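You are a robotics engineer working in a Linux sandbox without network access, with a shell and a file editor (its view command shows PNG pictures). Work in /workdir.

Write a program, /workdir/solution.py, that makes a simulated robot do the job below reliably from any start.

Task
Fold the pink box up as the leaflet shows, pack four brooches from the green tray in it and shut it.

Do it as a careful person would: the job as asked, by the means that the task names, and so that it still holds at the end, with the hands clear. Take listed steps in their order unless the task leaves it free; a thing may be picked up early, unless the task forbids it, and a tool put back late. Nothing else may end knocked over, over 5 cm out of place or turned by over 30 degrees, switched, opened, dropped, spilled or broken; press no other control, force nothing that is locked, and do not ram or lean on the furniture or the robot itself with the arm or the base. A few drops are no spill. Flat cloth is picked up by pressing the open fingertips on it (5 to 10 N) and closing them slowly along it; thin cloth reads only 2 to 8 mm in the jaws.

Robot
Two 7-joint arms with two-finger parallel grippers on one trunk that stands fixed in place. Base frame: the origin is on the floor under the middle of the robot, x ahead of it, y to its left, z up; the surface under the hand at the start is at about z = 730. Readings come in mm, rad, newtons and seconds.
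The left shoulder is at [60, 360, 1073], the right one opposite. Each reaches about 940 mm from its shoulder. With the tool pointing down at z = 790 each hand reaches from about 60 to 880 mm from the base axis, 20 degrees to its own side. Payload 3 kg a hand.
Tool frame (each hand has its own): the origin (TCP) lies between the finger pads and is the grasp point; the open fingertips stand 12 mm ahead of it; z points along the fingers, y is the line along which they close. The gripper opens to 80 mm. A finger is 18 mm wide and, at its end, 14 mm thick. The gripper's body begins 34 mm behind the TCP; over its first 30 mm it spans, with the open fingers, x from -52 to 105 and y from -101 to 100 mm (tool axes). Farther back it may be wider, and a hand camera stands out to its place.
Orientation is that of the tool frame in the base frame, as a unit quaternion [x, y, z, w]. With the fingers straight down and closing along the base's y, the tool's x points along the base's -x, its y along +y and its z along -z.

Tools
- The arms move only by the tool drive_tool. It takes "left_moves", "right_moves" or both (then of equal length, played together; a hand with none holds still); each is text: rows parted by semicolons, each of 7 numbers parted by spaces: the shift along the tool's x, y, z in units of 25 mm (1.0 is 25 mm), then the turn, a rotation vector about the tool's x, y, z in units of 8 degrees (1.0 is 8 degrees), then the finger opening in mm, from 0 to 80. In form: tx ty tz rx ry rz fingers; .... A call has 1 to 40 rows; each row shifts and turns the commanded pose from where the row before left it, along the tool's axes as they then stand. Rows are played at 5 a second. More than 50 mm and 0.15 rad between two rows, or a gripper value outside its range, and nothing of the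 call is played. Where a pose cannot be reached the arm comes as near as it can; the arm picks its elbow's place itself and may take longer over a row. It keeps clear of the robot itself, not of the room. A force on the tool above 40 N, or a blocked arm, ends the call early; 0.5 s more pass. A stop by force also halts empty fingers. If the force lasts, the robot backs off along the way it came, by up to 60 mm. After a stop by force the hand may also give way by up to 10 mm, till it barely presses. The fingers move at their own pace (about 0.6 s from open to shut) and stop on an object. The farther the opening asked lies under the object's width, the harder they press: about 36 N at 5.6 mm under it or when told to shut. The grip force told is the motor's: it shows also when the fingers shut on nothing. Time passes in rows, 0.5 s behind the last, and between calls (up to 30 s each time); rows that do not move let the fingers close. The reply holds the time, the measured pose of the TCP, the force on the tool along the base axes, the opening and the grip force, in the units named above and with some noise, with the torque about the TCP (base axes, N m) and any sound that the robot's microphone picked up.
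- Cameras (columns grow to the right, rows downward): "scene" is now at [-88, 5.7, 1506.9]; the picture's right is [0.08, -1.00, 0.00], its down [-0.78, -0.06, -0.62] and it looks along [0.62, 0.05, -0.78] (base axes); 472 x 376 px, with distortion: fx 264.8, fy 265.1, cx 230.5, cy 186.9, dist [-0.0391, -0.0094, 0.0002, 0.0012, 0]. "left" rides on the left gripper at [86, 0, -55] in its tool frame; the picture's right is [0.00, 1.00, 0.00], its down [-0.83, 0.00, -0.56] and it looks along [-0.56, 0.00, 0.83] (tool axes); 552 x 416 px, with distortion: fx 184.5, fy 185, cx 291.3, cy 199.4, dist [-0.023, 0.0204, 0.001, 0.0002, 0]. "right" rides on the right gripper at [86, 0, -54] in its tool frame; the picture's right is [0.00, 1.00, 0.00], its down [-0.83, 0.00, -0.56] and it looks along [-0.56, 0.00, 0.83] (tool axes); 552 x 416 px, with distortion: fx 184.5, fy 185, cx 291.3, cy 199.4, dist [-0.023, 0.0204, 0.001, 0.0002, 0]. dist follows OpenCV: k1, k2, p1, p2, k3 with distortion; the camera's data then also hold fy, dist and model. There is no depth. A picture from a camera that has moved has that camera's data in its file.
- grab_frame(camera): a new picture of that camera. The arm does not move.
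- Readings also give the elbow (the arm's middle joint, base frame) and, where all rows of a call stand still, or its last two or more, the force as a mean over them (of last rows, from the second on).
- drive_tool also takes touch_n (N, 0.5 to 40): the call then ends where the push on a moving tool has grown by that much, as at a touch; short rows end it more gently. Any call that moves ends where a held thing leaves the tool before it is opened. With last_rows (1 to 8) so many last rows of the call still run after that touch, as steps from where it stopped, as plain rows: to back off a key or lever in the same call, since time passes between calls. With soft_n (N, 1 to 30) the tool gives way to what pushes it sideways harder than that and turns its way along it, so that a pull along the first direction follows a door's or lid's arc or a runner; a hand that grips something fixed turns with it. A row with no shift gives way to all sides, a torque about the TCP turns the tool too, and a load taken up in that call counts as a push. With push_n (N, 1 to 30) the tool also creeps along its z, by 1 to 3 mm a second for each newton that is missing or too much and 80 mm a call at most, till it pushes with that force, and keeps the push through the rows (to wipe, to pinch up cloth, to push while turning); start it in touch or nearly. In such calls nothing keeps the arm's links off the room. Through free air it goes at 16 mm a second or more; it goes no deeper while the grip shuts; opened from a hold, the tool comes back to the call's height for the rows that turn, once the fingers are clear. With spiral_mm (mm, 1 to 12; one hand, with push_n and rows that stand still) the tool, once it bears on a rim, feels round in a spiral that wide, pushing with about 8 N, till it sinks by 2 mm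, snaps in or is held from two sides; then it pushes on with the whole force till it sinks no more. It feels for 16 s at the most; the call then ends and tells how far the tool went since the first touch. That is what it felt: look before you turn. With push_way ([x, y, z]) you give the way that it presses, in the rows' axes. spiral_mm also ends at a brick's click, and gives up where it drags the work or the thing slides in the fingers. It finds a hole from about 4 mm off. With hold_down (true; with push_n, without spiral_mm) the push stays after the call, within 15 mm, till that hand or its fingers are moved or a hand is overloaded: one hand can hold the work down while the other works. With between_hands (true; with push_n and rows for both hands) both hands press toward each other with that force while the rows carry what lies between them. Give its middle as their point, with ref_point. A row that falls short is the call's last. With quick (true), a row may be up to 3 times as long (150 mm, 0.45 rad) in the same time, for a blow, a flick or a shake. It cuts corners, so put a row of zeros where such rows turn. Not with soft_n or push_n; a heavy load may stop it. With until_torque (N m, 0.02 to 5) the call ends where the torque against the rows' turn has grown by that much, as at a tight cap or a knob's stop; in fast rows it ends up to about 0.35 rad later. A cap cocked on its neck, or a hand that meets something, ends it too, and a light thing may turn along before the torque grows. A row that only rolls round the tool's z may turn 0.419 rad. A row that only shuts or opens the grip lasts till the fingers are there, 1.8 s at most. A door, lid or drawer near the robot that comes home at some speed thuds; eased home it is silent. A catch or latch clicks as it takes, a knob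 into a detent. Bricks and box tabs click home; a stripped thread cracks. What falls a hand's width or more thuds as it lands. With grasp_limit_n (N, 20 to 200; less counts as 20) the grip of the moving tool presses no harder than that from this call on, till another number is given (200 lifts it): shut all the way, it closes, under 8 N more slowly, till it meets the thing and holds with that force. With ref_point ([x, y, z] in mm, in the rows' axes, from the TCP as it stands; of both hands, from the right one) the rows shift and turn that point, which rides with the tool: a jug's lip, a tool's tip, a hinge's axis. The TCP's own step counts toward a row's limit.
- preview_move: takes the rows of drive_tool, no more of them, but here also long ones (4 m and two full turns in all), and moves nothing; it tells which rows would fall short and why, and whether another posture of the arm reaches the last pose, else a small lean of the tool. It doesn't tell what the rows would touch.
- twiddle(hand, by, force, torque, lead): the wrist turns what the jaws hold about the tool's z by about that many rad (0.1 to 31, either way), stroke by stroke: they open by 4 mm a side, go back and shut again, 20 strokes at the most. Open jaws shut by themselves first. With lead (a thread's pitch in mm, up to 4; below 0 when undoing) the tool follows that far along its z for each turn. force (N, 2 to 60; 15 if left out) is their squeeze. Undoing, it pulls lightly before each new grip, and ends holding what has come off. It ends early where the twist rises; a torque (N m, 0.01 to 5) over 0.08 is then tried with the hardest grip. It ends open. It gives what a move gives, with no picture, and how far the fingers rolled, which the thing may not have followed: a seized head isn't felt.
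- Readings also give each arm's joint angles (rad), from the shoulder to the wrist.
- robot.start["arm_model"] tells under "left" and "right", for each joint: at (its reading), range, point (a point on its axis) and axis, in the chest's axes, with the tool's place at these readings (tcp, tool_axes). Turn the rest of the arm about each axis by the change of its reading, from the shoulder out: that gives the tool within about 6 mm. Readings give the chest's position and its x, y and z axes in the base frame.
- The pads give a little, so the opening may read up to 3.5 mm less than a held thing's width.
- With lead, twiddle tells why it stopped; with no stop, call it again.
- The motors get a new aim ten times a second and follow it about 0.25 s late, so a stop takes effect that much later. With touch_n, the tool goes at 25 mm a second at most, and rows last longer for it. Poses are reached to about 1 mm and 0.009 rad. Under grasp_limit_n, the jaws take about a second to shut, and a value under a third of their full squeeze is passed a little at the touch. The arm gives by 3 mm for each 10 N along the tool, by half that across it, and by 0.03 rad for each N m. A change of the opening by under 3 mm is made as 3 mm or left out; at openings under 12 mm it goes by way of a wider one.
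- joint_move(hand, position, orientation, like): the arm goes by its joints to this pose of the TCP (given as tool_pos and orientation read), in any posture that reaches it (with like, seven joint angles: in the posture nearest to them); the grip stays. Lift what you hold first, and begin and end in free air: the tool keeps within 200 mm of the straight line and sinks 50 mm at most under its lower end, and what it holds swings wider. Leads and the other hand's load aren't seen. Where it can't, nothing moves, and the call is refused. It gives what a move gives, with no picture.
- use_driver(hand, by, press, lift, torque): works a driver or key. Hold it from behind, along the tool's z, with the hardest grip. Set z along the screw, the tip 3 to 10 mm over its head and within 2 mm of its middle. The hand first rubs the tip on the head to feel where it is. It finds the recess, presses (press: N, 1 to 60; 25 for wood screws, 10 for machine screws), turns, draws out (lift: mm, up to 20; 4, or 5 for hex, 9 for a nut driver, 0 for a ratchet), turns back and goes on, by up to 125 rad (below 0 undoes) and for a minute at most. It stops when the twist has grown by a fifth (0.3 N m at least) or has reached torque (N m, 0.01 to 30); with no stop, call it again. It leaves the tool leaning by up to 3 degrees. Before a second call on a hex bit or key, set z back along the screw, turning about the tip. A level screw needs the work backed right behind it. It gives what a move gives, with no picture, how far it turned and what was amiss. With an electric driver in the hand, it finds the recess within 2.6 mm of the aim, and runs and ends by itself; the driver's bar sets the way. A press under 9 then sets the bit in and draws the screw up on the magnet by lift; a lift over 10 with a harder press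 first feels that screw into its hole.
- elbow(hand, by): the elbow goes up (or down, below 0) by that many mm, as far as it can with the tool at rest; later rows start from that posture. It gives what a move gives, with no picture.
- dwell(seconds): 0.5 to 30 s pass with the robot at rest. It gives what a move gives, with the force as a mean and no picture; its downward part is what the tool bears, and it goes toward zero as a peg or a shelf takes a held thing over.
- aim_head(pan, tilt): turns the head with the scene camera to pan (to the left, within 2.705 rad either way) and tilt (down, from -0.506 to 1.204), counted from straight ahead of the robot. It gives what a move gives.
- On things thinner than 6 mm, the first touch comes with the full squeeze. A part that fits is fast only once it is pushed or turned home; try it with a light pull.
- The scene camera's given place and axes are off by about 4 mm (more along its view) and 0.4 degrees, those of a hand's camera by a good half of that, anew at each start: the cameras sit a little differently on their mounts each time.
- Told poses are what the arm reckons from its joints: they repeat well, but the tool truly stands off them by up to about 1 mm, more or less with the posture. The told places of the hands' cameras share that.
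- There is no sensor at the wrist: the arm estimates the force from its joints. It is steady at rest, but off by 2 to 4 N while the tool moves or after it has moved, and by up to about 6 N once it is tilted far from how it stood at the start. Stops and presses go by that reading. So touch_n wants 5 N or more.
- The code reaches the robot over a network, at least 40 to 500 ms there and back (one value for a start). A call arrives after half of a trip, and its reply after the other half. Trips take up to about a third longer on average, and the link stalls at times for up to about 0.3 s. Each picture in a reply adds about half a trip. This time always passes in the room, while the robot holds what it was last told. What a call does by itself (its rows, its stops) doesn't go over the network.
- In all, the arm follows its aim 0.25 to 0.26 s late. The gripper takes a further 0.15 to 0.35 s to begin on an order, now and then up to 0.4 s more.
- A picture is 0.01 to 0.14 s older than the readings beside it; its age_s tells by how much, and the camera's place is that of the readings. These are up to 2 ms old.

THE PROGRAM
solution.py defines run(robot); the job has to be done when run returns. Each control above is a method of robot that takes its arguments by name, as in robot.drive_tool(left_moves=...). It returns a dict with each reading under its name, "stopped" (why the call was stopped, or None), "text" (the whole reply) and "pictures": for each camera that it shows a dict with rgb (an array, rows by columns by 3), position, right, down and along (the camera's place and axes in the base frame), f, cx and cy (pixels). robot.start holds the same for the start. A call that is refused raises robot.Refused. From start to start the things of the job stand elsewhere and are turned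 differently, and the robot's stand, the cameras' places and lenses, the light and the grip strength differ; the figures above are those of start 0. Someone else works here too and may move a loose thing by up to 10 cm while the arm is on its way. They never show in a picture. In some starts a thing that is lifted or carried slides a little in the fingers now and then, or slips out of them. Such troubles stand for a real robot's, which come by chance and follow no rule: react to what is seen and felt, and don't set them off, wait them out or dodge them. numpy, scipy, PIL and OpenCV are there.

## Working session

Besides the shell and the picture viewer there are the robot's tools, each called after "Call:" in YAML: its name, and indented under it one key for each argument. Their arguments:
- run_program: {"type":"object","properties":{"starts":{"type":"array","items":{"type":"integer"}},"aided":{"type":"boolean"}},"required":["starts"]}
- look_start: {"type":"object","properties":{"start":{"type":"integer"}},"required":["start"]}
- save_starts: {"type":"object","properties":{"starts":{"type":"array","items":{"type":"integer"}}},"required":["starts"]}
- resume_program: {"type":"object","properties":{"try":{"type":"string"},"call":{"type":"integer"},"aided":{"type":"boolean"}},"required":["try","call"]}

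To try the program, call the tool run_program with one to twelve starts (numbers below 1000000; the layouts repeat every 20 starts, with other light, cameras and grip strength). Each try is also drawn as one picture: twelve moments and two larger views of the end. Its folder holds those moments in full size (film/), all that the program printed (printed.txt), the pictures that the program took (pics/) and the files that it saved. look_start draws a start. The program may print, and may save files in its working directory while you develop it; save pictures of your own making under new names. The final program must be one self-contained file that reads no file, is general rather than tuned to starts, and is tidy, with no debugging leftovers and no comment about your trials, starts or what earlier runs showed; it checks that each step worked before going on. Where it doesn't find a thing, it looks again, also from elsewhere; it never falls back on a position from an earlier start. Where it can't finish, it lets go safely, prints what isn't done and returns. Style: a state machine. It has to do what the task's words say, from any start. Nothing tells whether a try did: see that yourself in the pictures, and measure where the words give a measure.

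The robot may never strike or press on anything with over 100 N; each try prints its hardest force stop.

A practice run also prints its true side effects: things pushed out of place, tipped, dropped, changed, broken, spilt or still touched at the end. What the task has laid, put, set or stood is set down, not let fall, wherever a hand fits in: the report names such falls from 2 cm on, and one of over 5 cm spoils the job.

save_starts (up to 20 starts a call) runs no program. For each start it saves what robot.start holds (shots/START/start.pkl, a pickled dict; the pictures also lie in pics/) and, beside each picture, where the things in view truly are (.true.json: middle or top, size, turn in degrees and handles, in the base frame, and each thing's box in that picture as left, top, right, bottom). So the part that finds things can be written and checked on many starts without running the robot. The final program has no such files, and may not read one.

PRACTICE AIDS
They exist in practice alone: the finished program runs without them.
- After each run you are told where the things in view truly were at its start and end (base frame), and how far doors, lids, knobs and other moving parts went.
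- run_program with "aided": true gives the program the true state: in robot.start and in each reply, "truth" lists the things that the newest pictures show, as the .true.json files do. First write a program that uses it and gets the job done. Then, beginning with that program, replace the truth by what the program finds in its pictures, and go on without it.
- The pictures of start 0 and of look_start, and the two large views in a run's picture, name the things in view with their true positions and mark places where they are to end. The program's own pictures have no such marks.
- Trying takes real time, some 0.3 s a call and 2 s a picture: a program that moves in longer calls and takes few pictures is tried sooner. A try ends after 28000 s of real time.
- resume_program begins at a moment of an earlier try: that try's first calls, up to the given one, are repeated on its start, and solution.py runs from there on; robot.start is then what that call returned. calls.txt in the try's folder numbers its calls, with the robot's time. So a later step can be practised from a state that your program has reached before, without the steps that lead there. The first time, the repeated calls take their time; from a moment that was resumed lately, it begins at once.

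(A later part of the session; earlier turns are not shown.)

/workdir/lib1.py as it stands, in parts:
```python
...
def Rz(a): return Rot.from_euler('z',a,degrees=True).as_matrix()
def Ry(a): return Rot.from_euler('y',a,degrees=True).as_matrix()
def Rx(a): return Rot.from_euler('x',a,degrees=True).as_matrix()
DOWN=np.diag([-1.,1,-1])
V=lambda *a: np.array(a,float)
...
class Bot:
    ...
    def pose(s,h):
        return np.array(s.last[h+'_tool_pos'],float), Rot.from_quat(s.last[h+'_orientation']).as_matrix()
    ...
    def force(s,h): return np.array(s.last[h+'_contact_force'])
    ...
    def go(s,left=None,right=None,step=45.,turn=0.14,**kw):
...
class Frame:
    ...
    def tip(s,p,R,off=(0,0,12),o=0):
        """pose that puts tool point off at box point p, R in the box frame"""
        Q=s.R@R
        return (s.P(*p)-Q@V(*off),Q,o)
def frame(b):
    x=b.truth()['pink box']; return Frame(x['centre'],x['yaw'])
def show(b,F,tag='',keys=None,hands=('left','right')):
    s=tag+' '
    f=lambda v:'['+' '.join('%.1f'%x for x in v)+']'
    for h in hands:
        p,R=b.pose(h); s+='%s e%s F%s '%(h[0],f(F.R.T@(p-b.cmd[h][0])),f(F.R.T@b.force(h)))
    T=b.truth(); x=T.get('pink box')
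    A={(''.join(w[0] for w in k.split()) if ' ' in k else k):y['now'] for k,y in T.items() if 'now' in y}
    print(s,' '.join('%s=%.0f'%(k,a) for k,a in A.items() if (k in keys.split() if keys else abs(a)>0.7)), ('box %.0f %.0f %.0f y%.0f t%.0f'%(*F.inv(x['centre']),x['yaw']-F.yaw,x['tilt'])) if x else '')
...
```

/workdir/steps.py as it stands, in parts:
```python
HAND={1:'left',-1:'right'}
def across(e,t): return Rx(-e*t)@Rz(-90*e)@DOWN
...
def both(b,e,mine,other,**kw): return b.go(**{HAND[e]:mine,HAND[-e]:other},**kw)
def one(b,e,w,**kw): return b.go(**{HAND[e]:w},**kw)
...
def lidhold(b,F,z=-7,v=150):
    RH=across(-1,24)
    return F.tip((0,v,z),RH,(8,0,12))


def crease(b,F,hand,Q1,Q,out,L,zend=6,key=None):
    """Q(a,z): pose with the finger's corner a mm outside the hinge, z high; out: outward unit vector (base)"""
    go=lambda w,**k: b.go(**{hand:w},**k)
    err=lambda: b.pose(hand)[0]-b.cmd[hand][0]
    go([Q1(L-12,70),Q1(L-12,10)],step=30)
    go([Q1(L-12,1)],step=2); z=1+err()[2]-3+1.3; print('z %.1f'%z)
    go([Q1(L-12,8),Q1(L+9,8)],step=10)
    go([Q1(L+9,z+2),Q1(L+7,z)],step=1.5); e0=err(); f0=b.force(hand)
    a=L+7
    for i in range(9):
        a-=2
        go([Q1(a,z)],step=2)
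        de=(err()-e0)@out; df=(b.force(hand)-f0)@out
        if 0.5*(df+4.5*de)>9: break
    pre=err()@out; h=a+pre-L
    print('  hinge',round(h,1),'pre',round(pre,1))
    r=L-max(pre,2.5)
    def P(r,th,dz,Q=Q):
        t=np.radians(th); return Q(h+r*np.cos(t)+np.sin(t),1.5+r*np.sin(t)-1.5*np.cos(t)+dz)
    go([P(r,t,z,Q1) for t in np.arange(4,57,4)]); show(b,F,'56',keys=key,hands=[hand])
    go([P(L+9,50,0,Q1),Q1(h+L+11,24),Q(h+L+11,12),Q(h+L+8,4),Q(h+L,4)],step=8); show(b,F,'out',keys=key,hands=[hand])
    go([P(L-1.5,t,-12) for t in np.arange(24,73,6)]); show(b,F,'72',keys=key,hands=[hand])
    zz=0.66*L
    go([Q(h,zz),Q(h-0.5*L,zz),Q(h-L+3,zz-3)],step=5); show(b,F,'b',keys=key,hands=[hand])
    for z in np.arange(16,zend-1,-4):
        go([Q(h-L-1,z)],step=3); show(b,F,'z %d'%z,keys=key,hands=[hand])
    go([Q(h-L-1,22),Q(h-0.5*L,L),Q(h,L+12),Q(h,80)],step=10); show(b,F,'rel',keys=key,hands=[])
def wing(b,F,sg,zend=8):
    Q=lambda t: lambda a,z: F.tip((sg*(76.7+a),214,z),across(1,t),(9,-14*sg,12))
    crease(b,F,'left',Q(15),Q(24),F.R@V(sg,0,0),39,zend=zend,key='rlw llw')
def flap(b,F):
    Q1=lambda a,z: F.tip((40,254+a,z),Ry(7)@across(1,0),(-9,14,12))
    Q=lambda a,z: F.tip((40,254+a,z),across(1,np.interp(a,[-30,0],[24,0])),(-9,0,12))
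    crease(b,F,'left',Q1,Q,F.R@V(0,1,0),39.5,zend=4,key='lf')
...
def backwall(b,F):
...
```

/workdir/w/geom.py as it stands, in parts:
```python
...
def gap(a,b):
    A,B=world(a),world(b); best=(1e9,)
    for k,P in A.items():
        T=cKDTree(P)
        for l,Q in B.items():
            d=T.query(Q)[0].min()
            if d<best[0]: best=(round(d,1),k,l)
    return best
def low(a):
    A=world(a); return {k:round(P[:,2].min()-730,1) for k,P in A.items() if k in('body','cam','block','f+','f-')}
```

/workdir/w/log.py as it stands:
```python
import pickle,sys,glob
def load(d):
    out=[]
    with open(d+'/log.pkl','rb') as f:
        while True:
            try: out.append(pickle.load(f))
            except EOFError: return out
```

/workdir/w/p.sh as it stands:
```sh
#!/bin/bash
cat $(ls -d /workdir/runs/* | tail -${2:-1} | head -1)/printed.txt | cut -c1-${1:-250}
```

Call:
resume_program:
  try: "runs/032_start17"
  call: 137
  aided: true

```text
start 17: the program ran to its end; ended at 298 s after 19 calls; force stops 0; side effects: none; picture: runs/034_start17/film.png
truly, at the start (base frame, mm): pink box middle [526.0, 114.0, 731.0], turned -5.0 degrees; brooch middle [626.0, -287.0, 746.0], turned 38.0 degrees; pink box inside top [526.0, 115.0, 733.0], turned -5.0 degrees; brooch middle [676.0, -232.0, 746.0], turned -42.0 degrees; brooch middle [570.0, -237.0, 746.0], turned 78.0 degrees; brooch middle [620.0, -181.0, 746.0], turned -2.0 degrees; green tray middle [623.0, -234.0, 735.0], turned 138.0 degrees; pink box right side middle [631.0, 104.0, 731.0], turned to -0.0 degrees (shut 90.0, open 0.0); box leaflet middle [878.0, 152.0, 863.0], turned -95.0 degrees; pink box right back ear middle [640.0, 199.0, 731.0], turned to 0.0 degrees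 (shut 90.0, open 0.0); pink box right front ear middle [622.0, 7.0, 731.0], turned to -0.0 degrees (shut 90.0, open 0.0); pink box back wall middle [534.0, 210.0, 731.0], turned to -0.0 degrees (shut 90.0, open 0.0); pink box right lid wing middle [638.0, 294.0, 731.0], turned to 0.0 degrees (shut 90.0, open 0.0); pink box front wall middle [517.0, 18.0, 731.0], turned to -0.0 degrees (shut 90.0, open 0.0); pink box wall top middle [514.0, -10.0, 731.0], turned to -0.0 degrees (shut 90.0, open 0.0); pink box lid middle [543.0, 300.0, 731.0], turned to 0.0 degrees (shut 90.0, open 0.0)
truly, at the end (base frame, mm): pink box middle [537.0, 116.0, 731.0], turned -2.0 degrees; brooch middle [626.0, -287.0, 746.0], turned 38.0 degrees; pink box inside top [537.0, 117.0, 733.0], turned -2.0 degrees; brooch middle [676.0, -232.0, 746.0], turned -42.0 degrees; brooch middle [570.0, -237.0, 746.0], turned 78.0 degrees; brooch middle [620.0, -181.0, 746.0], turned -2.0 degrees; pink box wall top middle [534.0, 47.0, 781.0], turned to 84.5 degrees (shut 90.0, open 0.0); pink box inner wall middle [534.0, 51.0, 757.0], turned to 94.6 degrees (shut 90.0, open 0.0); pink box front wall middle [534.0, 44.0, 756.0], turned to 89.4 degrees (shut 90.0, open 0.0); pink box left front ear middle [482.0, 49.0, 757.0], turned to 89.6 degrees (shut 90.0, open 0.0); pink box lid flap middle [543.0, 305.0, 849.0], turned to 96.1 degrees (shut 90.0, open 0.0); pink box right lid wing middle [620.0, 264.0, 801.0], turned to 86.5 degrees (shut 90.0, open 0.0); pink box right side middle [619.0, 113.0, 756.0], turned to 89.0 degrees (shut 90.0, open 0.0); pink box left side middle [455.0, 119.0, 756.0], turned to 89.0 degrees (shut 90.0, open 0.0); pink box lid middle [543.0, 279.0, 787.0], turned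 to 45.5 degrees (shut 90.0, open 0.0); pink box right back ear middle [595.0, 189.0, 756.0], turned to 74.8 degrees (shut 90.0, open 0.0)
truly, parts that move: pink box right side turns from 90 (shut) to 0 (open) degrees: -0 at the start, -0 to 89 on the way, 89 at the end; pink box right back ear turns from 90 (shut) to 0 (open) degrees: 0 at the start, 0 to 109.2 on the way, 74.8 at the end; pink box right front ear turns from 90 (shut) to 0 (open) degrees: -0 at the start, -0 to -0 on the way, -0 at the end; pink box back wall turns from 90 (shut) to 0 (open) degrees: -0 at the start, -1.2 to 19.9 on the way, 4.5 at the end; pink box right lid wing turns from 90 (shut) to 0 (open) degrees: 0 at the start, 0 to 86.8 on the way, 86.5 at the end; pink box front wall turns from 90 (shut) to 0 (open) degrees: -0 at the start, -0 to 90.5 on the way, 89.4 at the end; pink box wall top turns from 90 (shut) to 0 (open) degrees: -0 at the start, -0 to 85.9 on the way, 84.5 at the end; pink box lid turns from 90 (shut) to 0 (open) degrees: 0 at the start, -0.2 to 91 on the way, 45.5 at the end
[536. 116. 730.] -2.0
pinch o9.1 l e[-0.8 -0.7 0.0] F[-1.2 0.3 0.7] r e[0.3 -0.0 0.0] F[1.4 -0.8 1.0]  lf=96 lid=-0 bw=0 box 0 0 2 y0 t0
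tipped l e[-0.7 -0.6 0.0] F[-0.3 0.3 -0.2] r e[0.2 0.1 -0.1] F[0.4 -1.6 0.2]  lf=96 lid=-0 bw=-1 box 0 -3 19 y0 t14
under l e[-1.3 -0.1 -0.4] F[0.4 0.3 -1.1] r e[0.4 -0.3 0.4] F[0.9 -1.9 0.4]  lf=96 lid=-0 bw=-1 box 0 -3 19 y0 t14
down l e[-1.1 0.0 -0.2] F[0.8 1.2 -1.1] r e[0.5 -0.2 0.0] F[1.1 -2.4 0.1]  lf=96 lid=8 bw=10 box 1 0 2 y0 t0
g 32 l e[-1.1 -0.2 -0.7] F[-0.1 1.9 -0.4] r e[0.6 0.2 0.3] F[1.1 -1.7 -0.2]  lf=96 lid=28 bw=12 box 1 1 4 y0 t2
g 52 l e[-1.0 0.5 0.3] F[-0.3 2.8 -1.8] r e[0.4 -0.0 0.2] F[1.2 -1.0 -0.4]  lf=96 lid=51 bw=12 box 1 1 4 y0 t2
g 72 l e[-0.3 0.7 0.0] F[1.0 1.4 -0.3] r e[0.4 -0.0 0.1] F[0.9 -0.9 -0.8]  lf=96 lid=77 bw=12 box 1 0 4 y0 t1
at 100 120 l e[-0.8 0.2 0.6] F[-1.0 2.6 0.8] r e[0.5 -0.1 0.1] F[0.9 -1.1 -0.6]  lf=96 lid=88 bw=12 box 1 0 3 y0 t1
at 92 90 l e[-0.2 2.8 1.3] F[0.4 7.5 1.5] r e[1.1 -2.7 -0.1] F[-0.1 -6.1 1.7]  lid=91 lf=96 bw=14 box 2 -3 3 y-1 t1
at 84 65 l e[1.5 9.4 3.1] F[1.0 17.5 5.7] r e[1.6 -6.6 -0.1] F[-1.5 -13.6 3.3]  lid=90 bw=16 lf=96 box 6 -7 1 y-3 t0
at 78 60 l e[2.5 12.3 4.1] F[1.2 22.8 6.2] r e[1.6 -8.7 -0.1] F[-1.4 -17.7 4.4]  lid=90 bw=18 lf=96 box 8 -9 1 y-5 t0
at 73 58 l e[3.1 14.6 5.1] F[2.1 28.3 7.8] r e[1.8 -9.8 -0.2] F[-2.5 -21.0 5.4]  lid=89 bw=19 lf=96 box 10 -11 1 y-6 t0
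at 70 58 l e[3.8 15.4 5.6] F[2.5 30.0 8.1] r e[1.5 -10.5 -0.2] F[-3.6 -23.0 6.5]  lid=88 bw=20 lf=96 box 10 -12 1 y-7 t0
rel l e[-0.0 -0.1 -0.5] F[-0.3 0.1 0.3] r e[0.5 -0.2 0.5] F[1.4 0.1 0.8]  lf=96 lid=46 bw=4 box 1 0 2 y0 t0
free l e[-0.0 -0.2 -0.7] F[-0.1 -0.0 -0.1] r e[0.3 -0.0 0.5] F[-0.4 0.4 0.8]  lf=96 lid=46 bw=4 box 1 0 1 y0 t0
```

```bash
cd /workdir; python3 w/arm.py runs/034_start17 25; tail -22 runs/034_start17/calls.txt | cut -d' ' -f1,2 | tr '\n' ';'; ls runs/034_start17/pics
```

```text
135 265.8;136 268.6;137 270.7;138 273.7;139 274.8;140 276.4;141 278.4;142 279.7;143 281.7;144 283.2;145 284.8;146 286.4;147 287.9;148 289.3;149 290.6;150 291.4;151 292.2;152 292.9;153 296.1;154 298.2;155 298.3;156 298.4;195_right.json
195_right.png
196_scene.json
196_scene.png
```

```bash
cd /workdir; cat >> steps.py <<'E'
def earmore(b,F,sg,e,ofin):
    RH=across(-e,20); RR=across(e,20); K='rbe lbe rs ls'
    def Hd(u,z,o,v=35): return F.tip((sg*u,-e*v,z),RH,(0,0,0),o)
    def Q(u,v,z,o): return F.tip((sg*u,e*v,z),RR,(0,-sg*e*(o/2+7),12),o)
    def P(a,r,o,z=16):
        t=np.radians(a); return Q(81.5-r*np.sin(t),68+r*np.cos(t),z,o)
    both(b,e,[P(45,40,36,90)],[Hd(81.5,90,30)])
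    both(b,e,[P(45,40,36)],[Hd(81.5,34,30)],step=20)
    one(b,-e,[Hd(81.5,34,0)]*3); show(b,F,'held',keys=K,hands=[])
    one(b,e,[P(a,40,np.interp(a,[-20,20,90],[14,20,56])) for a in np.arange(50,131,10)]); show(b,F,'130',keys=K,hands=[HAND[e]])
    one(b,e,[Q(83-ofin-7,42,16,ofin)]*3,step=5); show(b,F,'pinch %.1f'%b.last['left_opening'],keys=K,hands=[HAND[e]])
    one(b,e,[P(130,40,56)]*3+[P(a,40,np.interp(a,[-20,20,90],[14,20,56])) for a in (120,105,90,75)]+[P(60,42,44,30),P(60,42,44,90)],step=20); show(b,F,'rel',keys=K,hands=[])
    one(b,-e,[Hd(81.5,34,30)]*3+[Hd(81.5,90,30)],step=15)
E
cat > main.py <<'E'
def run(robot):
    b=Bot(robot); F=frame(b); print(F.c,F.yaw)
    b.go(left=[F.tip((60,200,140),across(1,24))],right=[F.tip((0,-60,130),across(-1,24))])
    earmore(b,F,1,1,12); earmore(b,F,-1,1,6)
    b.go(left=[F.tip((60,260,140),across(1,24))],right=[F.tip((0,-20,130),across(-1,24))])
    F=frame(b)
    b.go(right=[lidhold(b,F,90),lidhold(b,F,10)]); b.go(right=[lidhold(b,F)],step=3); show(b,F,'hold')
    wing(b,F,1,12); wing(b,F,-1,12); flap(b,F)
    b.go(left=[F.tip((0,330,140),across(1,24))],right=[lidhold(b,F,90),F.tip((0,-20,130),across(-1,24))]); show(b,F,'end')
    F=frame(b); backwall(b,F)
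E
sed -i 's/z=1+err()\[2\]-3+1.3;/z=1+err()[2]-3+0.8;/' steps.py
cat lib1.py steps.py main.py > solution.py
```

```text
(no output)
```

Call:
resume_program:
  try: "runs/024_start17"
  call: 81
  aided: true

```text
start 17: the program ran to its end; ended at 328 s after 88 calls; force stops 0; side effects: none; picture: runs/035_start17/film.png
truly, at the start (base frame, mm): pink box middle [526.0, 114.0, 731.0], turned -5.0 degrees; brooch middle [626.0, -287.0, 746.0], turned 38.0 degrees; pink box inside top [526.0, 115.0, 733.0], turned -5.0 degrees; brooch middle [676.0, -232.0, 746.0], turned -42.0 degrees; brooch middle [570.0, -237.0, 746.0], turned 78.0 degrees; brooch middle [620.0, -181.0, 746.0], turned -2.0 degrees; green tray middle [623.0, -234.0, 735.0], turned 138.0 degrees; pink box right side middle [631.0, 104.0, 731.0], turned to -0.0 degrees (shut 90.0, open 0.0); box leaflet middle [878.0, 152.0, 863.0], turned -95.0 degrees; pink box right back ear middle [640.0, 199.0, 731.0], turned to 0.0 degrees (shut 90.0, open 0.0); pink box right front ear middle [622.0, 7.0, 731.0], turned to -0.0 degrees (shut 90.0, open 0.0); pink box back wall middle [534.0, 210.0, 731.0], turned to -0.0 degrees (shut 90.0, open 0.0); pink box right lid wing middle [638.0, 294.0, 731.0], turned to 0.0 degrees (shut 90.0, open 0.0); pink box front wall middle [517.0, 18.0, 731.0], turned to -0.0 degrees (shut 90.0, open 0.0); pink box wall top middle [514.0, -10.0, 731.0], turned to -0.0 degrees (shut 90.0, open 0.0); pink box lid middle [543.0, 300.0, 731.0], turned to 0.0 degrees (shut 90.0, open 0.0)
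truly, at the end (base frame, mm): pink box middle [536.0, 117.0, 731.0], turned -2.0 degrees; brooch middle [626.0, -287.0, 746.0], turned 38.0 degrees; pink box inside top [536.0, 118.0, 733.0], turned -2.0 degrees; brooch middle [676.0, -232.0, 746.0], turned -42.0 degrees; brooch middle [570.0, -237.0, 746.0], turned 78.0 degrees; brooch middle [620.0, -181.0, 746.0], turned -2.0 degrees; pink box wall top middle [533.0, 48.0, 781.0], turned to 84.5 degrees (shut 90.0, open 0.0); pink box inner wall middle [533.0, 52.0, 757.0], turned to 94.6 degrees (shut 90.0, open 0.0); pink box front wall middle [533.0, 45.0, 756.0], turned to 89.4 degrees (shut 90.0, open 0.0); pink box right front ear middle [586.0, 46.0, 756.0], turned to 89.6 degrees (shut 90.0, open 0.0); pink box left front ear middle [481.0, 50.0, 756.0], turned to 89.6 degrees (shut 90.0, open 0.0); pink box right side middle [618.0, 113.0, 756.0], turned to 89.2 degrees (shut 90.0, open 0.0); pink box left side middle [455.0, 120.0, 756.0], turned to 89.7 degrees (shut 90.0, open 0.0); pink box right lid wing middle [622.0, 303.0, 750.0], turned to 86.9 degrees (shut 90.0, open 0.0); pink box left back ear middle [485.0, 187.0, 756.0], turned to 89.6 degrees (shut 90.0, open 0.0); pink box right back ear middle [593.0, 184.0, 756.0], turned to 86.4 degrees (shut 90.0, open 0.0)
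truly, parts that move: pink box right side turns from 90 (shut) to 0 (open) degrees: -0 at the start, -0 to 89.4 on the way, 89.2 at the end; pink box right back ear turns from 90 (shut) to 0 (open) degrees: 0 at the start, 0 to 165.8 on the way, 86.4 at the end; pink box right front ear turns from 90 (shut) to 0 (open) degrees: -0 at the start, -0 to 89.6 on the way, 89.6 at the end; pink box back wall turns from 90 (shut) to 0 (open) degrees: -0 at the start, -0.1 to 0.1 on the way, 0.1 at the end; pink box right lid wing turns from 90 (shut) to 0 (open) degrees: 0 at the start, 0 to 165.8 on the way, 86.9 at the end; pink box front wall turns from 90 (shut) to 0 (open) degrees: -0 at the start, -0 to 89.5 on the way, 89.4 at the end; pink box wall top turns from 90 (shut) to 0 (open) degrees: -0 at the start, -0 to 85.7 on the way, 84.5 at the end; pink box lid turns from 90 (shut) to 0 (open) degrees: 0 at the start, -7.7 to 0.3 on the way, 0.3 at the end
ox 3 0 2 y0 t0
b l e[-2.4 0.0 -0.5] F[-3.0 2.1 -0.5]  llw=149 rlw=87 box 2 0 1 y-1 t0
z 16 l e[-1.3 -0.1 -0.2] F[-2.3 0.8 1.4]  llw=160 rlw=87 box 2 0 1 y-1 t0
z 12 l e[-0.3 -0.3 0.2] F[1.5 0.4 4.0]  llw=166 rlw=87 box 2 0 2 y-1 t0
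rel  llw=87 rlw=87 box 2 0 2 y-1 t0
z 0.3
  hinge -0.6 pre 4.4
56 l e[-1.4 -0.4 -1.0] F[-0.1 2.7 1.4]  lf=0 box 0 -1 2 y-1 t0
out l e[-1.2 0.7 -0.8] F[-0.0 2.5 1.2]  lf=0 box 0 -1 2 y-1 t0
72 l e[-1.1 0.1 -1.0] F[-0.3 2.0 1.2]  lf=0 box 0 -1 2 y-1 t0
b l e[-0.5 0.3 -0.1] F[-0.8 0.4 -1.1]  lf=0 box 0 -1 2 y-1 t0
z 16 l e[-1.3 -0.0 -0.2] F[-0.2 2.5 -0.2]  lf=0 box 0 -1 2 y-1 t0
z 12 l e[-1.0 -0.5 -0.3] F[0.6 1.7 -0.1]  lf=0 box 0 -1 2 y-1 t0
z 8 l e[-1.0 0.7 2.5] F[-2.0 -0.1 8.0]  lf=0 box 0 -1 2 y-1 t0
z 4 l e[-1.0 0.7 6.2] F[-5.4 -0.9 18.9]  lf=0 box 0 -1 2 y-1 t0
rel  lf=0 box 0 -1 2 y-1 t0
end l e[-0.5 0.1 -0.3] F[0.3 1.7 0.0] r e[-1.1 -0.1 1.8] F[0.0 -0.4 -1.4]  wt=86 iw=94 fw=89 rfe=90 ls=90 rs=89 lbe=90 rbe=86 box 0 -1 2 y-1 t0
pinch o9.1 l e[-0.9 -0.3 -0.6] F[-0.6 0.6 2.0] r e[-0.0 0.3 1.7] F[0.9 -0.5 0.7]  lf=0 box 0 0 2 y0 t0
tipped l e[-0.9 0.0 -0.6] F[0.6 -0.6 1.1] r e[-0.2 -0.2 1.6] F[0.4 -1.3 0.7]  lf=-0 box 0 -2 18 y0 t13
under l e[-0.6 0.2 -0.2] F[1.4 0.3 0.9] r e[-0.6 0.2 1.8] F[-0.1 -1.0 1.3]  lf=-2 lid=-8 box -1 -2 18 y0 t13
down l e[-0.7 0.2 -0.4] F[0.8 -0.4 0.2] r e[0.2 0.5 2.3] F[0.4 -0.2 -0.4]  lf=-1 lid=0 box 0 0 2 y0 t0
g 32 l e[-1.4 -0.2 -0.8] F[0.1 2.9 -1.8] r e[0.1 0.6 2.1] F[0.6 -0.5 -0.2]  lid=0 lf=-1 box -0 1 2 y0 t0
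g 52 l e[-0.9 0.2 0.3] F[0.2 1.9 -0.8] r e[-0.0 0.6 2.2] F[0.4 -0.6 -0.5]  lid=0 box -0 1 2 y0 t0
g 72 l e[-0.4 -0.1 -0.4] F[-0.1 2.8 -0.1] r e[0.1 0.6 2.1] F[0.5 -0.7 -0.6]  bw=0 box 0 0 2 y0 t0
at 100 120 l e[-1.3 1.0 -0.5] F[0.3 0.5 1.6] r e[-0.0 0.5 2.2] F[0.5 -0.8 -0.4]  bw=0 box 0 0 2 y0 t0
at 92 90 l e[-0.9 0.4 -0.3] F[-0.5 0.8 0.3] r e[-0.0 0.5 2.2] F[0.5 -0.7 -0.3]  bw=0 box 0 0 2 y0 t0
at 84 65 l e[-0.7 0.7 -0.4] F[-0.3 1.0 1.4] r e[-0.0 0.5 2.2] F[0.5 -0.7 -0.4]  bw=0 box 0 0 2 y0 t0
at 78 60 l e[-0.9 0.4 -0.5] F[0.8 1.3 1.0] r e[-0.0 0.7 2.2] F[0.7 -0.5 -0.2]  bw=0 box -0 1 2 y0 t0
at 73 58 l e[-1.0 1.2 -0.5] F[0.0 1.8 -0.5] r e[-0.0 0.6 2.2] F[0.5 -0.6 -0.1]  bw=0 box -0 1 2 y0 t0
at 70 58 l e[-0.7 0.6 -0.3] F[-0.1 3.1 -2.4] r e[-0.0 0.6 2.2] F[0.6 -0.5 -0.3]  bw=0 box -0 1 2 y0 t0
rel l e[-1.1 0.7 -1.0] F[0.7 1.1 -0.9] r e[0.1 0.5 2.1] F[0.5 -0.8 -0.1]  lf=-1 box 0 0 2 y0 t0
free l e[-0.8 0.4 -1.0] F[0.8 1.3 -0.5] r e[-0.2 -0.0 1.8] F[1.1 -0.6 -1.2]  lf=-1 box -0 1 1 y0 t0
```

```bash
cd /workdir; w/p.sh 150 | head -22;  python3 w/arm.py runs/035_start17 9; tail -22 runs/035_start17/calls.txt | cut -d' ' -f1,2 | tr '\n' ';'
```

```text
[536. 117. 730.] -1.0
held  rbe=74 rs=89 lbe=74 box 0 0 2 y0 t0
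130 l e[-0.3 -0.6 -0.6] F[-0.2 3.0 0.8]  rbe=147 rs=89 lbe=74 box 0 0 2 y0 t0
pinch 12.2 l e[0.1 -0.1 0.2] F[2.7 0.9 -0.2]  rbe=166 rs=89 lbe=74 box 0 0 2 y0 t0
rel  rs=89 rbe=87 lbe=74 box 0 0 2 y0 t0
held  lbe=74 ls=89 rbe=87 box 1 0 2 y0 t0
130 l e[0.1 -0.8 -0.5] F[-0.3 3.7 0.1]  lbe=148 ls=90 rbe=87 rs=89 box 0 0 2 y0 t0
pinch 7.2 l e[0.2 -0.3 -0.2] F[1.4 0.0 -0.1]  lbe=172 ls=90 rbe=86 box 0 0 2 y0 t0
rel  ls=90 lbe=90 rbe=86 box 0 0 2 y0 t0
hold l e[-0.7 0.2 -0.3] F[-0.2 2.4 0.6] r e[1.0 0.9 10.3] F[-1.1 -3.2 12.1]  rbe=86 lbe=90 rs=89 ls=90 iw=94 box 1 1 1 y0 t0
z 1.2
  hinge 1.3 pre 2.3
56 l e[-0.9 0.1 -0.4] F[1.7 2.4 -1.5]  rlw=18 llw=0 box 2 1 2 y1 t0
out l e[-0.1 0.7 -0.1] F[0.6 1.7 -0.5]  rlw=18 llw=0 box 2 1 2 y1 t0
72 l e[2.4 0.2 3.6] F[7.9 -0.3 5.1]  rlw=65 llw=0 box 2 1 2 y1 t0
b l e[0.7 0.5 0.1] F[4.0 0.2 1.5]  rlw=149 llw=0 box 2 2 2 y1 t0
z 16 l e[0.5 0.3 0.6] F[1.2 4.2 1.3]  rlw=160 llw=0 box 2 2 2 y1 t0
z 12 l e[-1.0 0.3 0.6] F[-0.2 2.5 3.6]  rlw=166 llw=0 box 2 2 2 y1 t0
rel  rlw=87 llw=0 box 2 2 2 y1 t0
  >> the left forearm leant on something, up to 8 N
z 1.0
  hinge -3.5 pre 3.5
33 242.9 (8, 'house', 'house') [421. 327. 753.] [539. 271. 747.] 
34 244.5 (7, 'house', 'house') [421. 328. 747.] [539. 271. 747.] 
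38 249.2 (8, 'house', 'house') [406. 328. 745.] [539. 271. 747.] 
39 249.9 (8, 'house', 'house') [408. 328. 745.] [539. 271. 747.] 
40 250.7 (8, 'house', 'house') [409. 328. 745.] [540. 271. 748.] 
148 293.4;149 294.3;150 295.3;151 298.1;152 300.2;153 303.2;154 304.4;155 305.9;156 307.9;157 309.3;158 311.2;159 312.8;160 314.4;161 315.9;162 317.5;163 318.9;164 320.2;165 321.0;166 321.7;167 322.5;168 325.7;169 327.6;
```

```bash
cd /workdir; cat > main.py <<'E'
def trial(b,F,Q,out,L,key,zs,N=8,step=4):
    hand='left'
    go=lambda w,**k: b.go(**{hand:w},**k)
    err=lambda: b.pose(hand)[0]-b.cmd[hand][0]
    go([Q(L-20,70),Q(L-20,10)],step=30)
    go([Q(L-20,1)],step=2); zt=1+err()[2]-3; print('table %.1f'%zt,b.force(hand))
    go([Q(L-20,8),Q(L+7,8)],step=10)
    for dz in zs:
        z=zt+dz
        go([Q(L+7,z+2),Q(L+5,z)],step=1.5); e0=err(); f0=b.force(hand)
        a=L+5
        for i in range(7):
            a-=2
            go([Q(a,z)],step=2)
            de=(err()-e0)@out; df=(b.force(hand)-f0)@out
            if 0.5*(df+4.5*de)>N: break
        print('dz',dz,'a-L %.1f de %.1f ez %.1f'%(a-L,de,err()[2]),end=' ')
        h=a+err()@out-L; r=L-max(err()@out,2.5)
        def P(r,th,dz):
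            t=np.radians(th); return Q(h+r*np.cos(t)+np.sin(t),1.5+r*np.sin(t)-1.5*np.cos(t)+dz)
        go([P(r,t,z) for t in np.arange(step,13,step)]); show(b,F,'12',keys=key,hands=[])
        go([P(r+8,12,z)],step=2); go([Q(L+7,8)])
    go([Q(L+7,70)])
def run(robot):
    b=Bot(robot); F=frame(b); print(F.c,F.yaw)
    b.go(left=[F.tip((60,260,140),across(1,24))],right=[F.tip((0,-20,130),across(-1,24))])
    H=lambda z: F.tip((-30,150,z),across(-1,24),(8,0,12))
    b.go(right=[H(90),H(10)]); b.go(right=[H(-8)],step=3); show(b,F,'hold')
    Z=(0.7,1.4,2.1,2.7)
    sg=1
    print('W24'); trial(b,F,lambda a,z: F.tip((sg*(76.7+a),218,z),Ry(3*sg)@across(1,24),(9,40*sg,12),80),F.R@V(sg,0,0),39,'rlw',Z)
    b.go(left=[F.tip((60,300,90),Ry(-10)@DOWN,o=50)])
    print('F'); trial(b,F,lambda a,z: F.tip((45,254+a,z),Rx(-4)@DOWN,(0,25,12),50),F.R@V(0,1,0),39.5,'lf',Z)
E
cat lib1.py steps.py main.py > solution.py
python3 - <<'E'
import sys; sys.path.insert(0,'w')
from geom import *
exec(open('lib1.py').read()); exec(open('steps.py').read())
F=Frame((0,0),0)
h=F.tip((-30,150,3),across(-1,24),(8,0,12))
for p in (F.tip((76.7+19,218,1),Ry(3)@across(1,24),(9,40,12),80),F.tip((45,274,1),Rx(-4)@DOWN,(0,25,12),50)):
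    print(gap(h,p),low(p),p[0]-F.c)
E
```

```text
(np.float64(31.4), 'block', 'body') {'f+': np.float64(0.3), 'f-': np.float64(5.2), 'body': np.float64(37.6), 'cam': np.float64(18.3), 'block': np.float64(67.0)} [ 56.5 214.7  17.7]
(np.float64(0.4), 'body', 'body') {'f+': np.float64(0.0), 'f-': np.float64(4.5), 'body': np.float64(42.5), 'cam': np.float64(57.4), 'block': np.float64(55.6)} [ 45.  249.9  14.7]
```

```bash
cd /workdir; python3 - <<'E'
s=open('main.py').read()
s=s.replace("L-20","L-12").replace("F.tip((-30,150,z)","F.tip((20,155,z)")
s=s.replace("F.tip((45,254+a,z),Rx(-4)@DOWN,(0,25,12),50)","F.tip((0,254+a,z),Rz(-30)@Rx(-4)@DOWN,(-9,25,12),50)").replace("F.tip((60,300,90),Ry(-10)@DOWN,o=50)","F.tip((0,300,90),Rz(-30)@DOWN,o=50)")
open('main.py','w').write(s)
E
cat lib1.py steps.py main.py > solution.py
python3 - <<'E'
import sys; sys.path.insert(0,'w')
from geom import *
exec(open('lib1.py').read()); exec(open('steps.py').read())
F=Frame((0,0),0)
h=F.tip((20,155,3),across(-1,24),(8,0,12))
R=Rz(-30)@Rx(-4)@DOWN
print([(x,(R@V(x,25,12)).round(1)) for x in (-9,9)])
for p in (F.tip((76.7+27,218,1),Ry(3)@across(1,24),(9,40,12),80),F.tip((0,280,1),R,(-9,25,12),50),F.tip((0,278,28),R,(-9,25,12),50)):
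    print(gap(h,p),low(p),p[0]-F.c)
E
```

```text
[(-9, array([ 19.8,  16.4, -13.7])), (9, array([  4.3,  25.4, -13.7]))]
(np.float64(17.6), 'block', 'block') {'f+': np.float64(0.3), 'f-': np.float64(5.2), 'body': np.float64(37.6), 'cam': np.float64(18.3), 'block': np.float64(67.0)} [ 64.5 214.7  17.7]
(np.float64(9.7), 'body', 'body') {'f+': np.float64(0.0), 'f-': np.float64(4.5), 'body': np.float64(42.5), 'cam': np.float64(57.4), 'block': np.float64(55.6)} [-19.8 263.6  14.7]
(np.float64(12.4), 'body', 'body') {'f+': np.float64(27.0), 'f-': np.float64(31.5), 'body': np.float64(69.5), 'cam': np.float64(84.4), 'block': np.float64(82.6)} [-19.8 261.6  41.7]
```

Call:
resume_program:
  try: "runs/024_start17"
  call: 81
  aided: true

```text
start 17: the program ran to its end; ended at 267 s after 82 calls; force stops 0; side effects: brooch box lid is still touched; picture: runs/036_start17/film.png
truly, at the start (base frame, mm): pink box middle [526.0, 114.0, 731.0], turned -5.0 degrees; brooch middle [626.0, -287.0, 746.0], turned 38.0 degrees; pink box inside top [526.0, 115.0, 733.0], turned -5.0 degrees; brooch middle [676.0, -232.0, 746.0], turned -42.0 degrees; brooch middle [570.0, -237.0, 746.0], turned 78.0 degrees; brooch middle [620.0, -181.0, 746.0], turned -2.0 degrees; green tray middle [623.0, -234.0, 735.0], turned 138.0 degrees; pink box right side middle [631.0, 104.0, 731.0], turned to -0.0 degrees (shut 90.0, open 0.0); box leaflet middle [878.0, 152.0, 863.0], turned -95.0 degrees; pink box right back ear middle [640.0, 199.0, 731.0], turned to 0.0 degrees (shut 90.0, open 0.0); pink box right front ear middle [622.0, 7.0, 731.0], turned to -0.0 degrees (shut 90.0, open 0.0); pink box back wall middle [534.0, 210.0, 731.0], turned to -0.0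 degrees (shut 90.0, open 0.0); pink box right lid wing middle [638.0, 294.0, 731.0], turned to 0.0 degrees (shut 90.0, open 0.0); pink box front wall middle [517.0, 18.0, 731.0], turned to -0.0 degrees (shut 90.0, open 0.0); pink box wall top middle [514.0, -10.0, 731.0], turned to -0.0 degrees (shut 90.0, open 0.0); pink box lid middle [543.0, 300.0, 731.0], turned to 0.0 degrees (shut 90.0, open 0.0)
truly, at the end (base frame, mm): pink box middle [541.0, 117.0, 732.0], turned 1.0 degrees; brooch middle [626.0, -287.0, 746.0], turned 38.0 degrees; pink box inside top [541.0, 119.0, 733.0], turned 1.0 degrees; brooch middle [676.0, -232.0, 746.0], turned -42.0 degrees; brooch middle [570.0, -237.0, 746.0], turned 78.0 degrees; brooch middle [620.0, -181.0, 746.0], turned -2.0 degrees; pink box lid middle [539.0, 305.0, 731.0], turned to 0.1 degrees (shut 90.0, open 0.0); pink box back wall middle [540.0, 214.0, 731.0], turned to -0.1 degrees (shut 90.0, open 0.0); pink box right lid wing middle [635.0, 309.0, 732.0], turned to 0.1 degrees (shut 90.0, open 0.0); pink box lid flap middle [538.0, 391.0, 731.0], turned to 0.0 degrees (shut 90.0, open 0.0); pink box right back ear middle [596.0, 194.0, 756.0], turned to 73.6 degrees (shut 90.0, open 0.0); pink box left back ear middle [485.0, 193.0, 756.0], turned to 73.9 degrees (shut 90.0, open 0.0); pink box left lid wing middle [444.0, 307.0, 732.0], turned to 0.3 degrees (shut 90.0, open 0.0); pink box right side middle [623.0, 118.0, 756.0], turned to 89.0 degrees (shut 90.0, open 0.0); pink box left side middle [459.0, 117.0, 756.0], turned to 89.0 degrees (shut 90.0, open 0.0); pink box inner wall middle [541.0, 53.0, 757.0], turned to 93.5 degrees (shut 90.0, open 0.0)
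truly, parts that move: pink box right side turns from 90 (shut) to 0 (open) degrees: -0 at the start, -0 to 89.1 on the way, 89 at the end; pink box right back ear turns from 90 (shut) to 0 (open) degrees: 0 at the start, 0 to 73.6 on the way, 73.6 at the end; pink box right front ear turns from 90 (shut) to 0 (open) degrees: -0 at the start, -0 to 89.6 on the way, 89.6 at the end; pink box back wall turns from 90 (shut) to 0 (open) degrees: -0 at the start, -0.1 to -0 on the way, -0.1 at the end; pink box right lid wing turns from 90 (shut) to 0 (open) degrees: 0 at the start, 0 to 2.3 on the way, 0.1 at the end; pink box front wall turns from 90 (shut) to 0 (open) degrees: -0 at the start, -0 to 89.4 on the way, 89.4 at the end; pink box wall top turns from 90 (shut) to 0 (open) degrees: -0 at the start, -0 to 85.7 on the way, 85.7 at the end; pink box lid turns from 90 (shut) to 0 (open) degrees: 0 at the start, 0 to 0.1 on the way, 0.1 at the end
[536. 117. 730.] -1.0
hold l e[-0.4 -0.6 0.2] F[-0.3 1.4 0.0] r e[0.9 0.9 11.3] F[-2.9 -4.6 13.9]  rbe=74 lbe=74 rs=89 ls=89 iw=93 box 1 1 2 y0 t0
W24
table 0.2 [-1.5  0.1  3.6]
dz 0.7 a-L -1.0 de 2.5 ez 0.9 12  rlw=0 box 1 2 2 y1 t0
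dz 1.4 a-L -3.0 de 2.3 ez 1.3 12  rlw=0 box 3 2 2 y1 t0
dz 2.1 a-L -9.0 de 0.1 ez 1.1 12  rlw=0 box 3 2 2 y1 t0
dz 2.7 a-L -9.0 de -0.3 ez 1.0 12  rlw=0 box 3 2 2 y1 t0
F
table 0.7 [-0.1  2.4  6.3]
dz 0.7 a-L -1.0 de 2.3 ez 0.9 12  lf=1 box 4 1 2 y1 t0
dz 1.4 a-L -1.0 de 2.7 ez 0.9 12  lf=1 box 4 1 2 y1 t0
dz 2.1 a-L -3.0 de 3.4 ez 0.9 12  lf=0 box 5 0 2 y2 t0
dz 2.7 a-L -9.0 de 0.8 ez 0.4 12  lf=0 box 5 0 2 y2 t0
```

```bash
cd /workdir; python3 - <<'E'
s=open('main.py').read()
old=s[s.index("        z=zt+dz"):s.index("        print('dz'")]
new='''        z=zt+dz
        go([Q(L+7,z+2),Q(L+6,z-0.5)],step=1.5); z=z-0.5; e0=err(); f0=b.force(hand)
        a=L+6
        for i in range(8):
            a-=2
            z-=np.clip(z+err()[2]-zt-dz,-0.6,0.6)
            go([Q(a,z)],step=2)
            de=(err()-e0)@out; df=(b.force(hand)-f0)@out
            if 0.5*(df+4.5*de)>N: break
'''
s=s.replace(old,new).replace("ez %.1f'%(a-L,de,err()[2])","ez %.1f real %.1f fz %.1f'%(a-L,de,err()[2],z+err()[2]-zt,b.force(hand)[2])")
s=s[:s.index("    Z=(0.7")]+'''    Z=(0.6,1.1,1.6,2.1)
    sg=1
    print('W24'); trial(b,F,lambda a,z: F.tip((sg*(76.7+a),218,z),across(1,24),(9,-14*sg,12)),F.R@V(sg,0,0),39,'rlw',Z)
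    print('Wpad'); trial(b,F,lambda a,z: F.tip((sg*(76.7+a),218,z),Ry(3*sg)@across(1,24),(9,40*sg,12),80),F.R@V(sg,0,0),39,'rlw',Z[:2])
    b.go(left=[F.tip((40,310,90),DOWN)])
    print('E'); trial(b,F,lambda a,z: F.tip((40,254+a,z),DOWN,(0,-14,12)),F.R@V(0,1,0),39.5,'lf',Z)
'''
s=s.replace("F.tip((20,155,z)","F.tip((-10,152,z)")
open('main.py','w').write(s)
E
cat lib1.py steps.py main.py > solution.py
python3 - <<'E'
import sys; sys.path.insert(0,'w')
from geom import *
exec(open('lib1.py').read()); exec(open('steps.py').read())
F=Frame((0,0),0)
h=F.tip((-10,152,3),across(-1,24),(8,0,12))
for p in (F.tip((40,281,1),DOWN,(0,-14,12)),F.tip((40,276,30),DOWN,(0,-14,12))):
    print(gap(h,p),low(p),p[0]-F.c)
E
```

```text
(np.float64(12.1), 'block', 'body') {'f+': np.float64(1.0), 'f-': np.float64(1.0), 'body': np.float64(47.0), 'cam': np.float64(57.0), 'block': np.float64(55.0)} [ 40. 295.  13.]
(np.float64(15.5), 'block', 'body') {'f+': np.float64(30.0), 'f-': np.float64(30.0), 'body': np.float64(76.0), 'cam': np.float64(86.0), 'block': np.float64(84.0)} [ 40. 290.  42.]
```

Call:
resume_program:
  try: "runs/024_start17"
  call: 81
  aided: true

```text
start 17: the program ran to its end; ended at 296 s after 99 calls; force stops 0; side effects: brooch box lid is still touched; picture: runs/037_start17/film.png
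truly, at the start (base frame, mm): pink box middle [526.0, 114.0, 731.0], turned -5.0 degrees; brooch middle [626.0, -287.0, 746.0], turned 38.0 degrees; pink box inside top [526.0, 115.0, 733.0], turned -5.0 degrees; brooch middle [676.0, -232.0, 746.0], turned -42.0 degrees; brooch middle [570.0, -237.0, 746.0], turned 78.0 degrees; brooch middle [620.0, -181.0, 746.0], turned -2.0 degrees; green tray middle [623.0, -234.0, 735.0], turned 138.0 degrees; pink box right side middle [631.0, 104.0, 731.0], turned to -0.0 degrees (shut 90.0, open 0.0); box leaflet middle [878.0, 152.0, 863.0], turned -95.0 degrees; pink box right back ear middle [640.0, 199.0, 731.0], turned to 0.0 degrees (shut 90.0, open 0.0); pink box right front ear middle [622.0, 7.0, 731.0], turned to -0.0 degrees (shut 90.0, open 0.0); pink box back wall middle [534.0, 210.0, 731.0], turned to -0.0 degrees (shut 90.0, open 0.0); pink box right lid wing middle [638.0, 294.0, 731.0], turned to 0.0 degrees (shut 90.0, open 0.0); pink box front wall middle [517.0, 18.0, 731.0], turned to -0.0 degrees (shut 90.0, open 0.0); pink box wall top middle [514.0, -10.0, 731.0], turned to -0.0 degrees (shut 90.0, open 0.0); pink box lid middle [543.0, 300.0, 731.0], turned to 0.0 degrees (shut 90.0, open 0.0)
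truly, at the end (base frame, mm): pink box middle [540.0, 119.0, 732.0], turned 0.0 degrees; brooch middle [626.0, -287.0, 746.0], turned 38.0 degrees; pink box inside top [540.0, 121.0, 733.0], turned 0.0 degrees; brooch middle [676.0, -232.0, 746.0], turned -42.0 degrees; brooch middle [570.0, -237.0, 746.0], turned 78.0 degrees; brooch middle [620.0, -181.0, 746.0], turned -2.0 degrees; pink box lid middle [539.0, 306.0, 731.0], turned to 0.1 degrees (shut 90.0, open 0.0); pink box back wall middle [539.0, 215.0, 731.0], turned to -0.1 degrees (shut 90.0, open 0.0); pink box left back ear middle [484.0, 194.0, 756.0], turned to 73.9 degrees (shut 90.0, open 0.0); pink box left lid wing middle [443.0, 309.0, 732.0], turned to 0.3 degrees (shut 90.0, open 0.0); pink box lid flap middle [538.0, 393.0, 731.0], turned to 0.0 degrees (shut 90.0, open 0.0); pink box right back ear middle [595.0, 195.0, 756.0], turned to 73.5 degrees (shut 90.0, open 0.0); pink box right lid wing middle [634.0, 310.0, 732.0], turned to 0.6 degrees (shut 90.0, open 0.0); pink box left side middle [458.0, 118.0, 756.0], turned to 88.9 degrees (shut 90.0, open 0.0); pink box right side middle [622.0, 119.0, 756.0], turned to 89.0 degrees (shut 90.0, open 0.0); pink box inner wall middle [540.0, 54.0, 757.0], turned to 93.5 degrees (shut 90.0, open 0.0)
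truly, parts that move: pink box right side turns from 90 (shut) to 0 (open) degrees: -0 at the start, -0 to 89.1 on the way, 89 at the end; pink box right back ear turns from 90 (shut) to 0 (open) degrees: 0 at the start, 0 to 73.6 on the way, 73.5 at the end; pink box right front ear turns from 90 (shut) to 0 (open) degrees: -0 at the start, -0 to 89.6 on the way, 89.6 at the end; pink box back wall turns from 90 (shut) to 0 (open) degrees: -0 at the start, -0.1 to -0 on the way, -0.1 at the end; pink box right lid wing turns from 90 (shut) to 0 (open) degrees: 0 at the start, 0 to 11.3 on the way, 0.6 at the end; pink box front wall turns from 90 (shut) to 0 (open) degrees: -0 at the start, -0 to 89.4 on the way, 89.4 at the end; pink box wall top turns from 90 (shut) to 0 (open) degrees: -0 at the start, -0 to 85.7 on the way, 85.7 at the end; pink box lid turns from 90 (shut) to 0 (open) degrees: 0 at the start, 0 to 0.1 on the way, 0.1 at the end
[536. 117. 730.] -1.0
hold l e[-0.8 -0.6 0.1] F[-0.5 0.1 0.4] r e[0.9 0.9 11.5] F[-4.3 -5.1 14.3]  lbe=74 rbe=74 ls=89 rs=89 iw=93 box 1 1 2 y0 t0
W24
table 0.4 [-1.   0.1  3.2]
dz 0.6 a-L -2.0 de 2.8 ez 2.5 real 0.9 fz 1.6 12  rlw=9 box 1 2 2 y1 t0
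dz 1.1 a-L -2.0 de 2.8 ez 2.4 real 2.0 fz -0.9 12  rlw=10 box 2 2 2 y1 t0
dz 1.6 a-L -4.0 de 3.2 ez 2.8 real 2.4 fz 0.1 12  rlw=10 box 3 3 2 y1 t0
dz 2.1 a-L -4.0 de 2.4 ez 2.9 real 3.0 fz -0.8 12  rlw=11 box 3 3 2 y2 t0
Wpad
table 0.6 [ 0.6 -0.7  2.2]
dz 0.6 a-L -4.0 de 2.6 ez 2.7 real 1.4 fz -0.7 12  rlw=11 box 4 3 2 y2 t0
dz 1.1 a-L -4.0 de 2.4 ez 2.4 real 1.3 fz 1.0 12  rlw=1 box 4 3 2 y2 t0
E
table 0.5 [ 1.2 -0.4  2.3]
dz 0.6 a-L 0.0 de 3.5 ez 3.6 real 1.9 fz 2.2 12  lf=9 box 4 2 2 y2 t0
dz 1.1 a-L 0.0 de 3.1 ez 2.3 real 1.5 fz 0.7 12  lf=10 box 4 2 2 y1 t0
dz 1.6 a-L 0.0 de 3.2 ez 2.8 real 2.4 fz 0.5 12  lf=10 box 4 2 2 y1 t0
dz 2.1 a-L -6.0 de 3.8 ez 4.7 real 2.7 fz 7.2 12  lf=0 box 4 2 2 y1 t0
```

```bash
cd /workdir; python3 - <<'E'
import sys; sys.path.insert(0,'w')
from log import load
import numpy as np
np.set_printoptions(precision=1,suppress=True,linewidth=200)
L=load('runs/037_start17')
for i,(r,c) in enumerate(L):
    if 3<=i<=24 or 62<=i<=73: print(i,r['t'],np.array(r['left_tool_pos']),c['left'][0],np.array(r['left_tool_pos'])-c['left'][0],r['left_contact_force'])
E
```

```text
3 187.4 [657.1 329.1 754.7] [657.4 329.6 754.6] [-0.3 -0.5  0.1] [-1.1, 1.6, 0.0]
4 189.0 [657.1 329.1 748. ] [657.4 329.6 745.6] [-0.3 -0.5  2.4] [-1.0, 0.1, 3.2]
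5 190.2 [675.5 328.5 753.1] [676.4 329.2 752.6] [-0.9 -0.7  0.5] [-0.7, 1.8, -1.2]
6 191.9 [675.7 328.6 746. ] [675.4 329.3 745.1] [ 0.3 -0.7  0.9] [0.4, 0.6, 2.1]
7 192.9 [672.8 329.5 745.7] [673.4 329.3 744.7] [-0.6  0.2  1. ] [0.1, 1.6, 1.0]
8 193.9 [671.7 329.3 746.2] [671.4 329.3 744.6] [ 0.3 -0.   1.6] [3.3, 1.0, 0.7]
9 194.9 [671.4 329.4 746.2] [669.4 329.4 744. ] [2.  0.  2.2] [5.5, 0.8, 0.7]
10 195.8 [670.5 330.  745.9] [667.4 329.4 743.4] [3.1 0.6 2.5] [9.4, 2.1, 1.6]
11 197.1 [669.1 331.  752. ] [666.8 329.4 750.9] [2.3 1.6 1.1] [9.7, 2.5, -2.5]
12 198.4 [673.9 328.8 753.7] [674.7 329.3 752.6] [-0.8 -0.5  1.1] [-0.2, 2.2, -0.2]
13 199.2 [676.2 328.3 753.9] [676.4 329.2 752.6] [-0.2 -0.9  1.3] [-0.9, 1.7, -0.4]
14 200.9 [674.9 328.9 746.8] [675.4 329.3 745.6] [-0.5 -0.4  1.2] [-1.6, 2.3, -0.7]
15 201.9 [673.  329.1 745.6] [673.4 329.3 745. ] [-0.4 -0.2  0.6] [-0.7, 2.7, 0.1]
16 202.9 [671.1 328.9 746.5] [671.4 329.3 745.5] [-0.3 -0.4  1. ] [-0.2, 2.7, -0.4]
17 203.8 [670.2 328.7 746.6] [669.4 329.4 745.1] [ 0.8 -0.7  1.5] [3.5, 2.1, 0.4]
18 204.8 [669.7 329.1 747. ] [667.4 329.4 744.6] [ 2.3 -0.3  2.4] [7.8, 2.1, -0.9]
19 205.9 [668.2 330.1 753.6] [666.6 329.4 752.2] [1.6 0.7 1.4] [6.2, 2.6, -3.2]
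20 207.3 [674.2 328.6 754.8] [674.4 329.3 753.9] [-0.2 -0.7  0.9] [1.1, 1.9, 0.2]
21 208.1 [675.9 329.4 754. ] [676.4 329.2 752.6] [-0.5  0.2  1.4] [0.4, 1.0, 0.3]
22 209.6 [675.5 329.1 747.2] [675.4 329.3 746.1] [ 0.1 -0.2  1.1] [-0.2, 0.9, 0.5]
23 210.6 [673.3 329.  746.4] [673.4 329.3 745.5] [-0.1 -0.3  0.9] [0.2, 1.1, 1.0]
24 211.6 [671.3 328.7 747. ] [671.4 329.3 745.7] [-0.1 -0.6  1.3] [-0.4, 1.7, 0.4]
62 253.2 [623.2 329.3 818.7] [623.3 330.2 816.7] [-0.1 -0.9  2. ] [1.3, 1.4, -0.2]
63 256.2 [581.2 425.6 833.8] [581.4 426.3 832. ] [-0.2 -0.7  1.8] [0.4, 2.0, -0.5]
64 257.3 [581.9 411.1 754.4] [581.2 411.8 752. ] [ 0.7 -0.7  2.4] [1.1, 0.9, 0.3]
65 258.9 [581.4 411.4 745.5] [581.2 411.8 743. ] [ 0.2 -0.4  2.5] [1.2, -0.4, 2.3]
66 260.2 [582.  430.2 752.1] [581.5 430.8 750. ] [ 0.5 -0.6  2.1] [0.4, 0.8, 0.0]
67 262.0 [581.3 429.8 744.6] [581.5 429.8 742.6] [-0.2  0.   2. ] [1.3, 3.5, 0.8]
68 262.9 [581.6 428.7 744.7] [581.4 427.8 742. ] [0.2 0.9 2.7] [2.2, 5.9, 0.9]
69 263.9 [582.4 427.7 744.5] [581.4 425.8 741.4] [1.  1.9 3.1] [3.7, 9.0, -0.5]
70 264.9 [582.6 427.3 744.4] [581.4 423.8 740.8] [1.2 3.5 3.6] [2.5, 11.2, 2.2]
71 266.0 [582.8 426.2 750.8] [581.4 423.2 748.3] [1.4 3.  2.5] [5.2, 8.9, -1.7]
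72 267.4 [581.9 430.2 752. ] [581.5 431.  750. ] [ 0.4 -0.8  2. ] [1.6, 1.9, -1.3]
73 268.1 [581.8 430.3 751.9] [581.5 430.8 750. ] [ 0.3 -0.5  1.9] [1.3, 1.6, -1.2]
```

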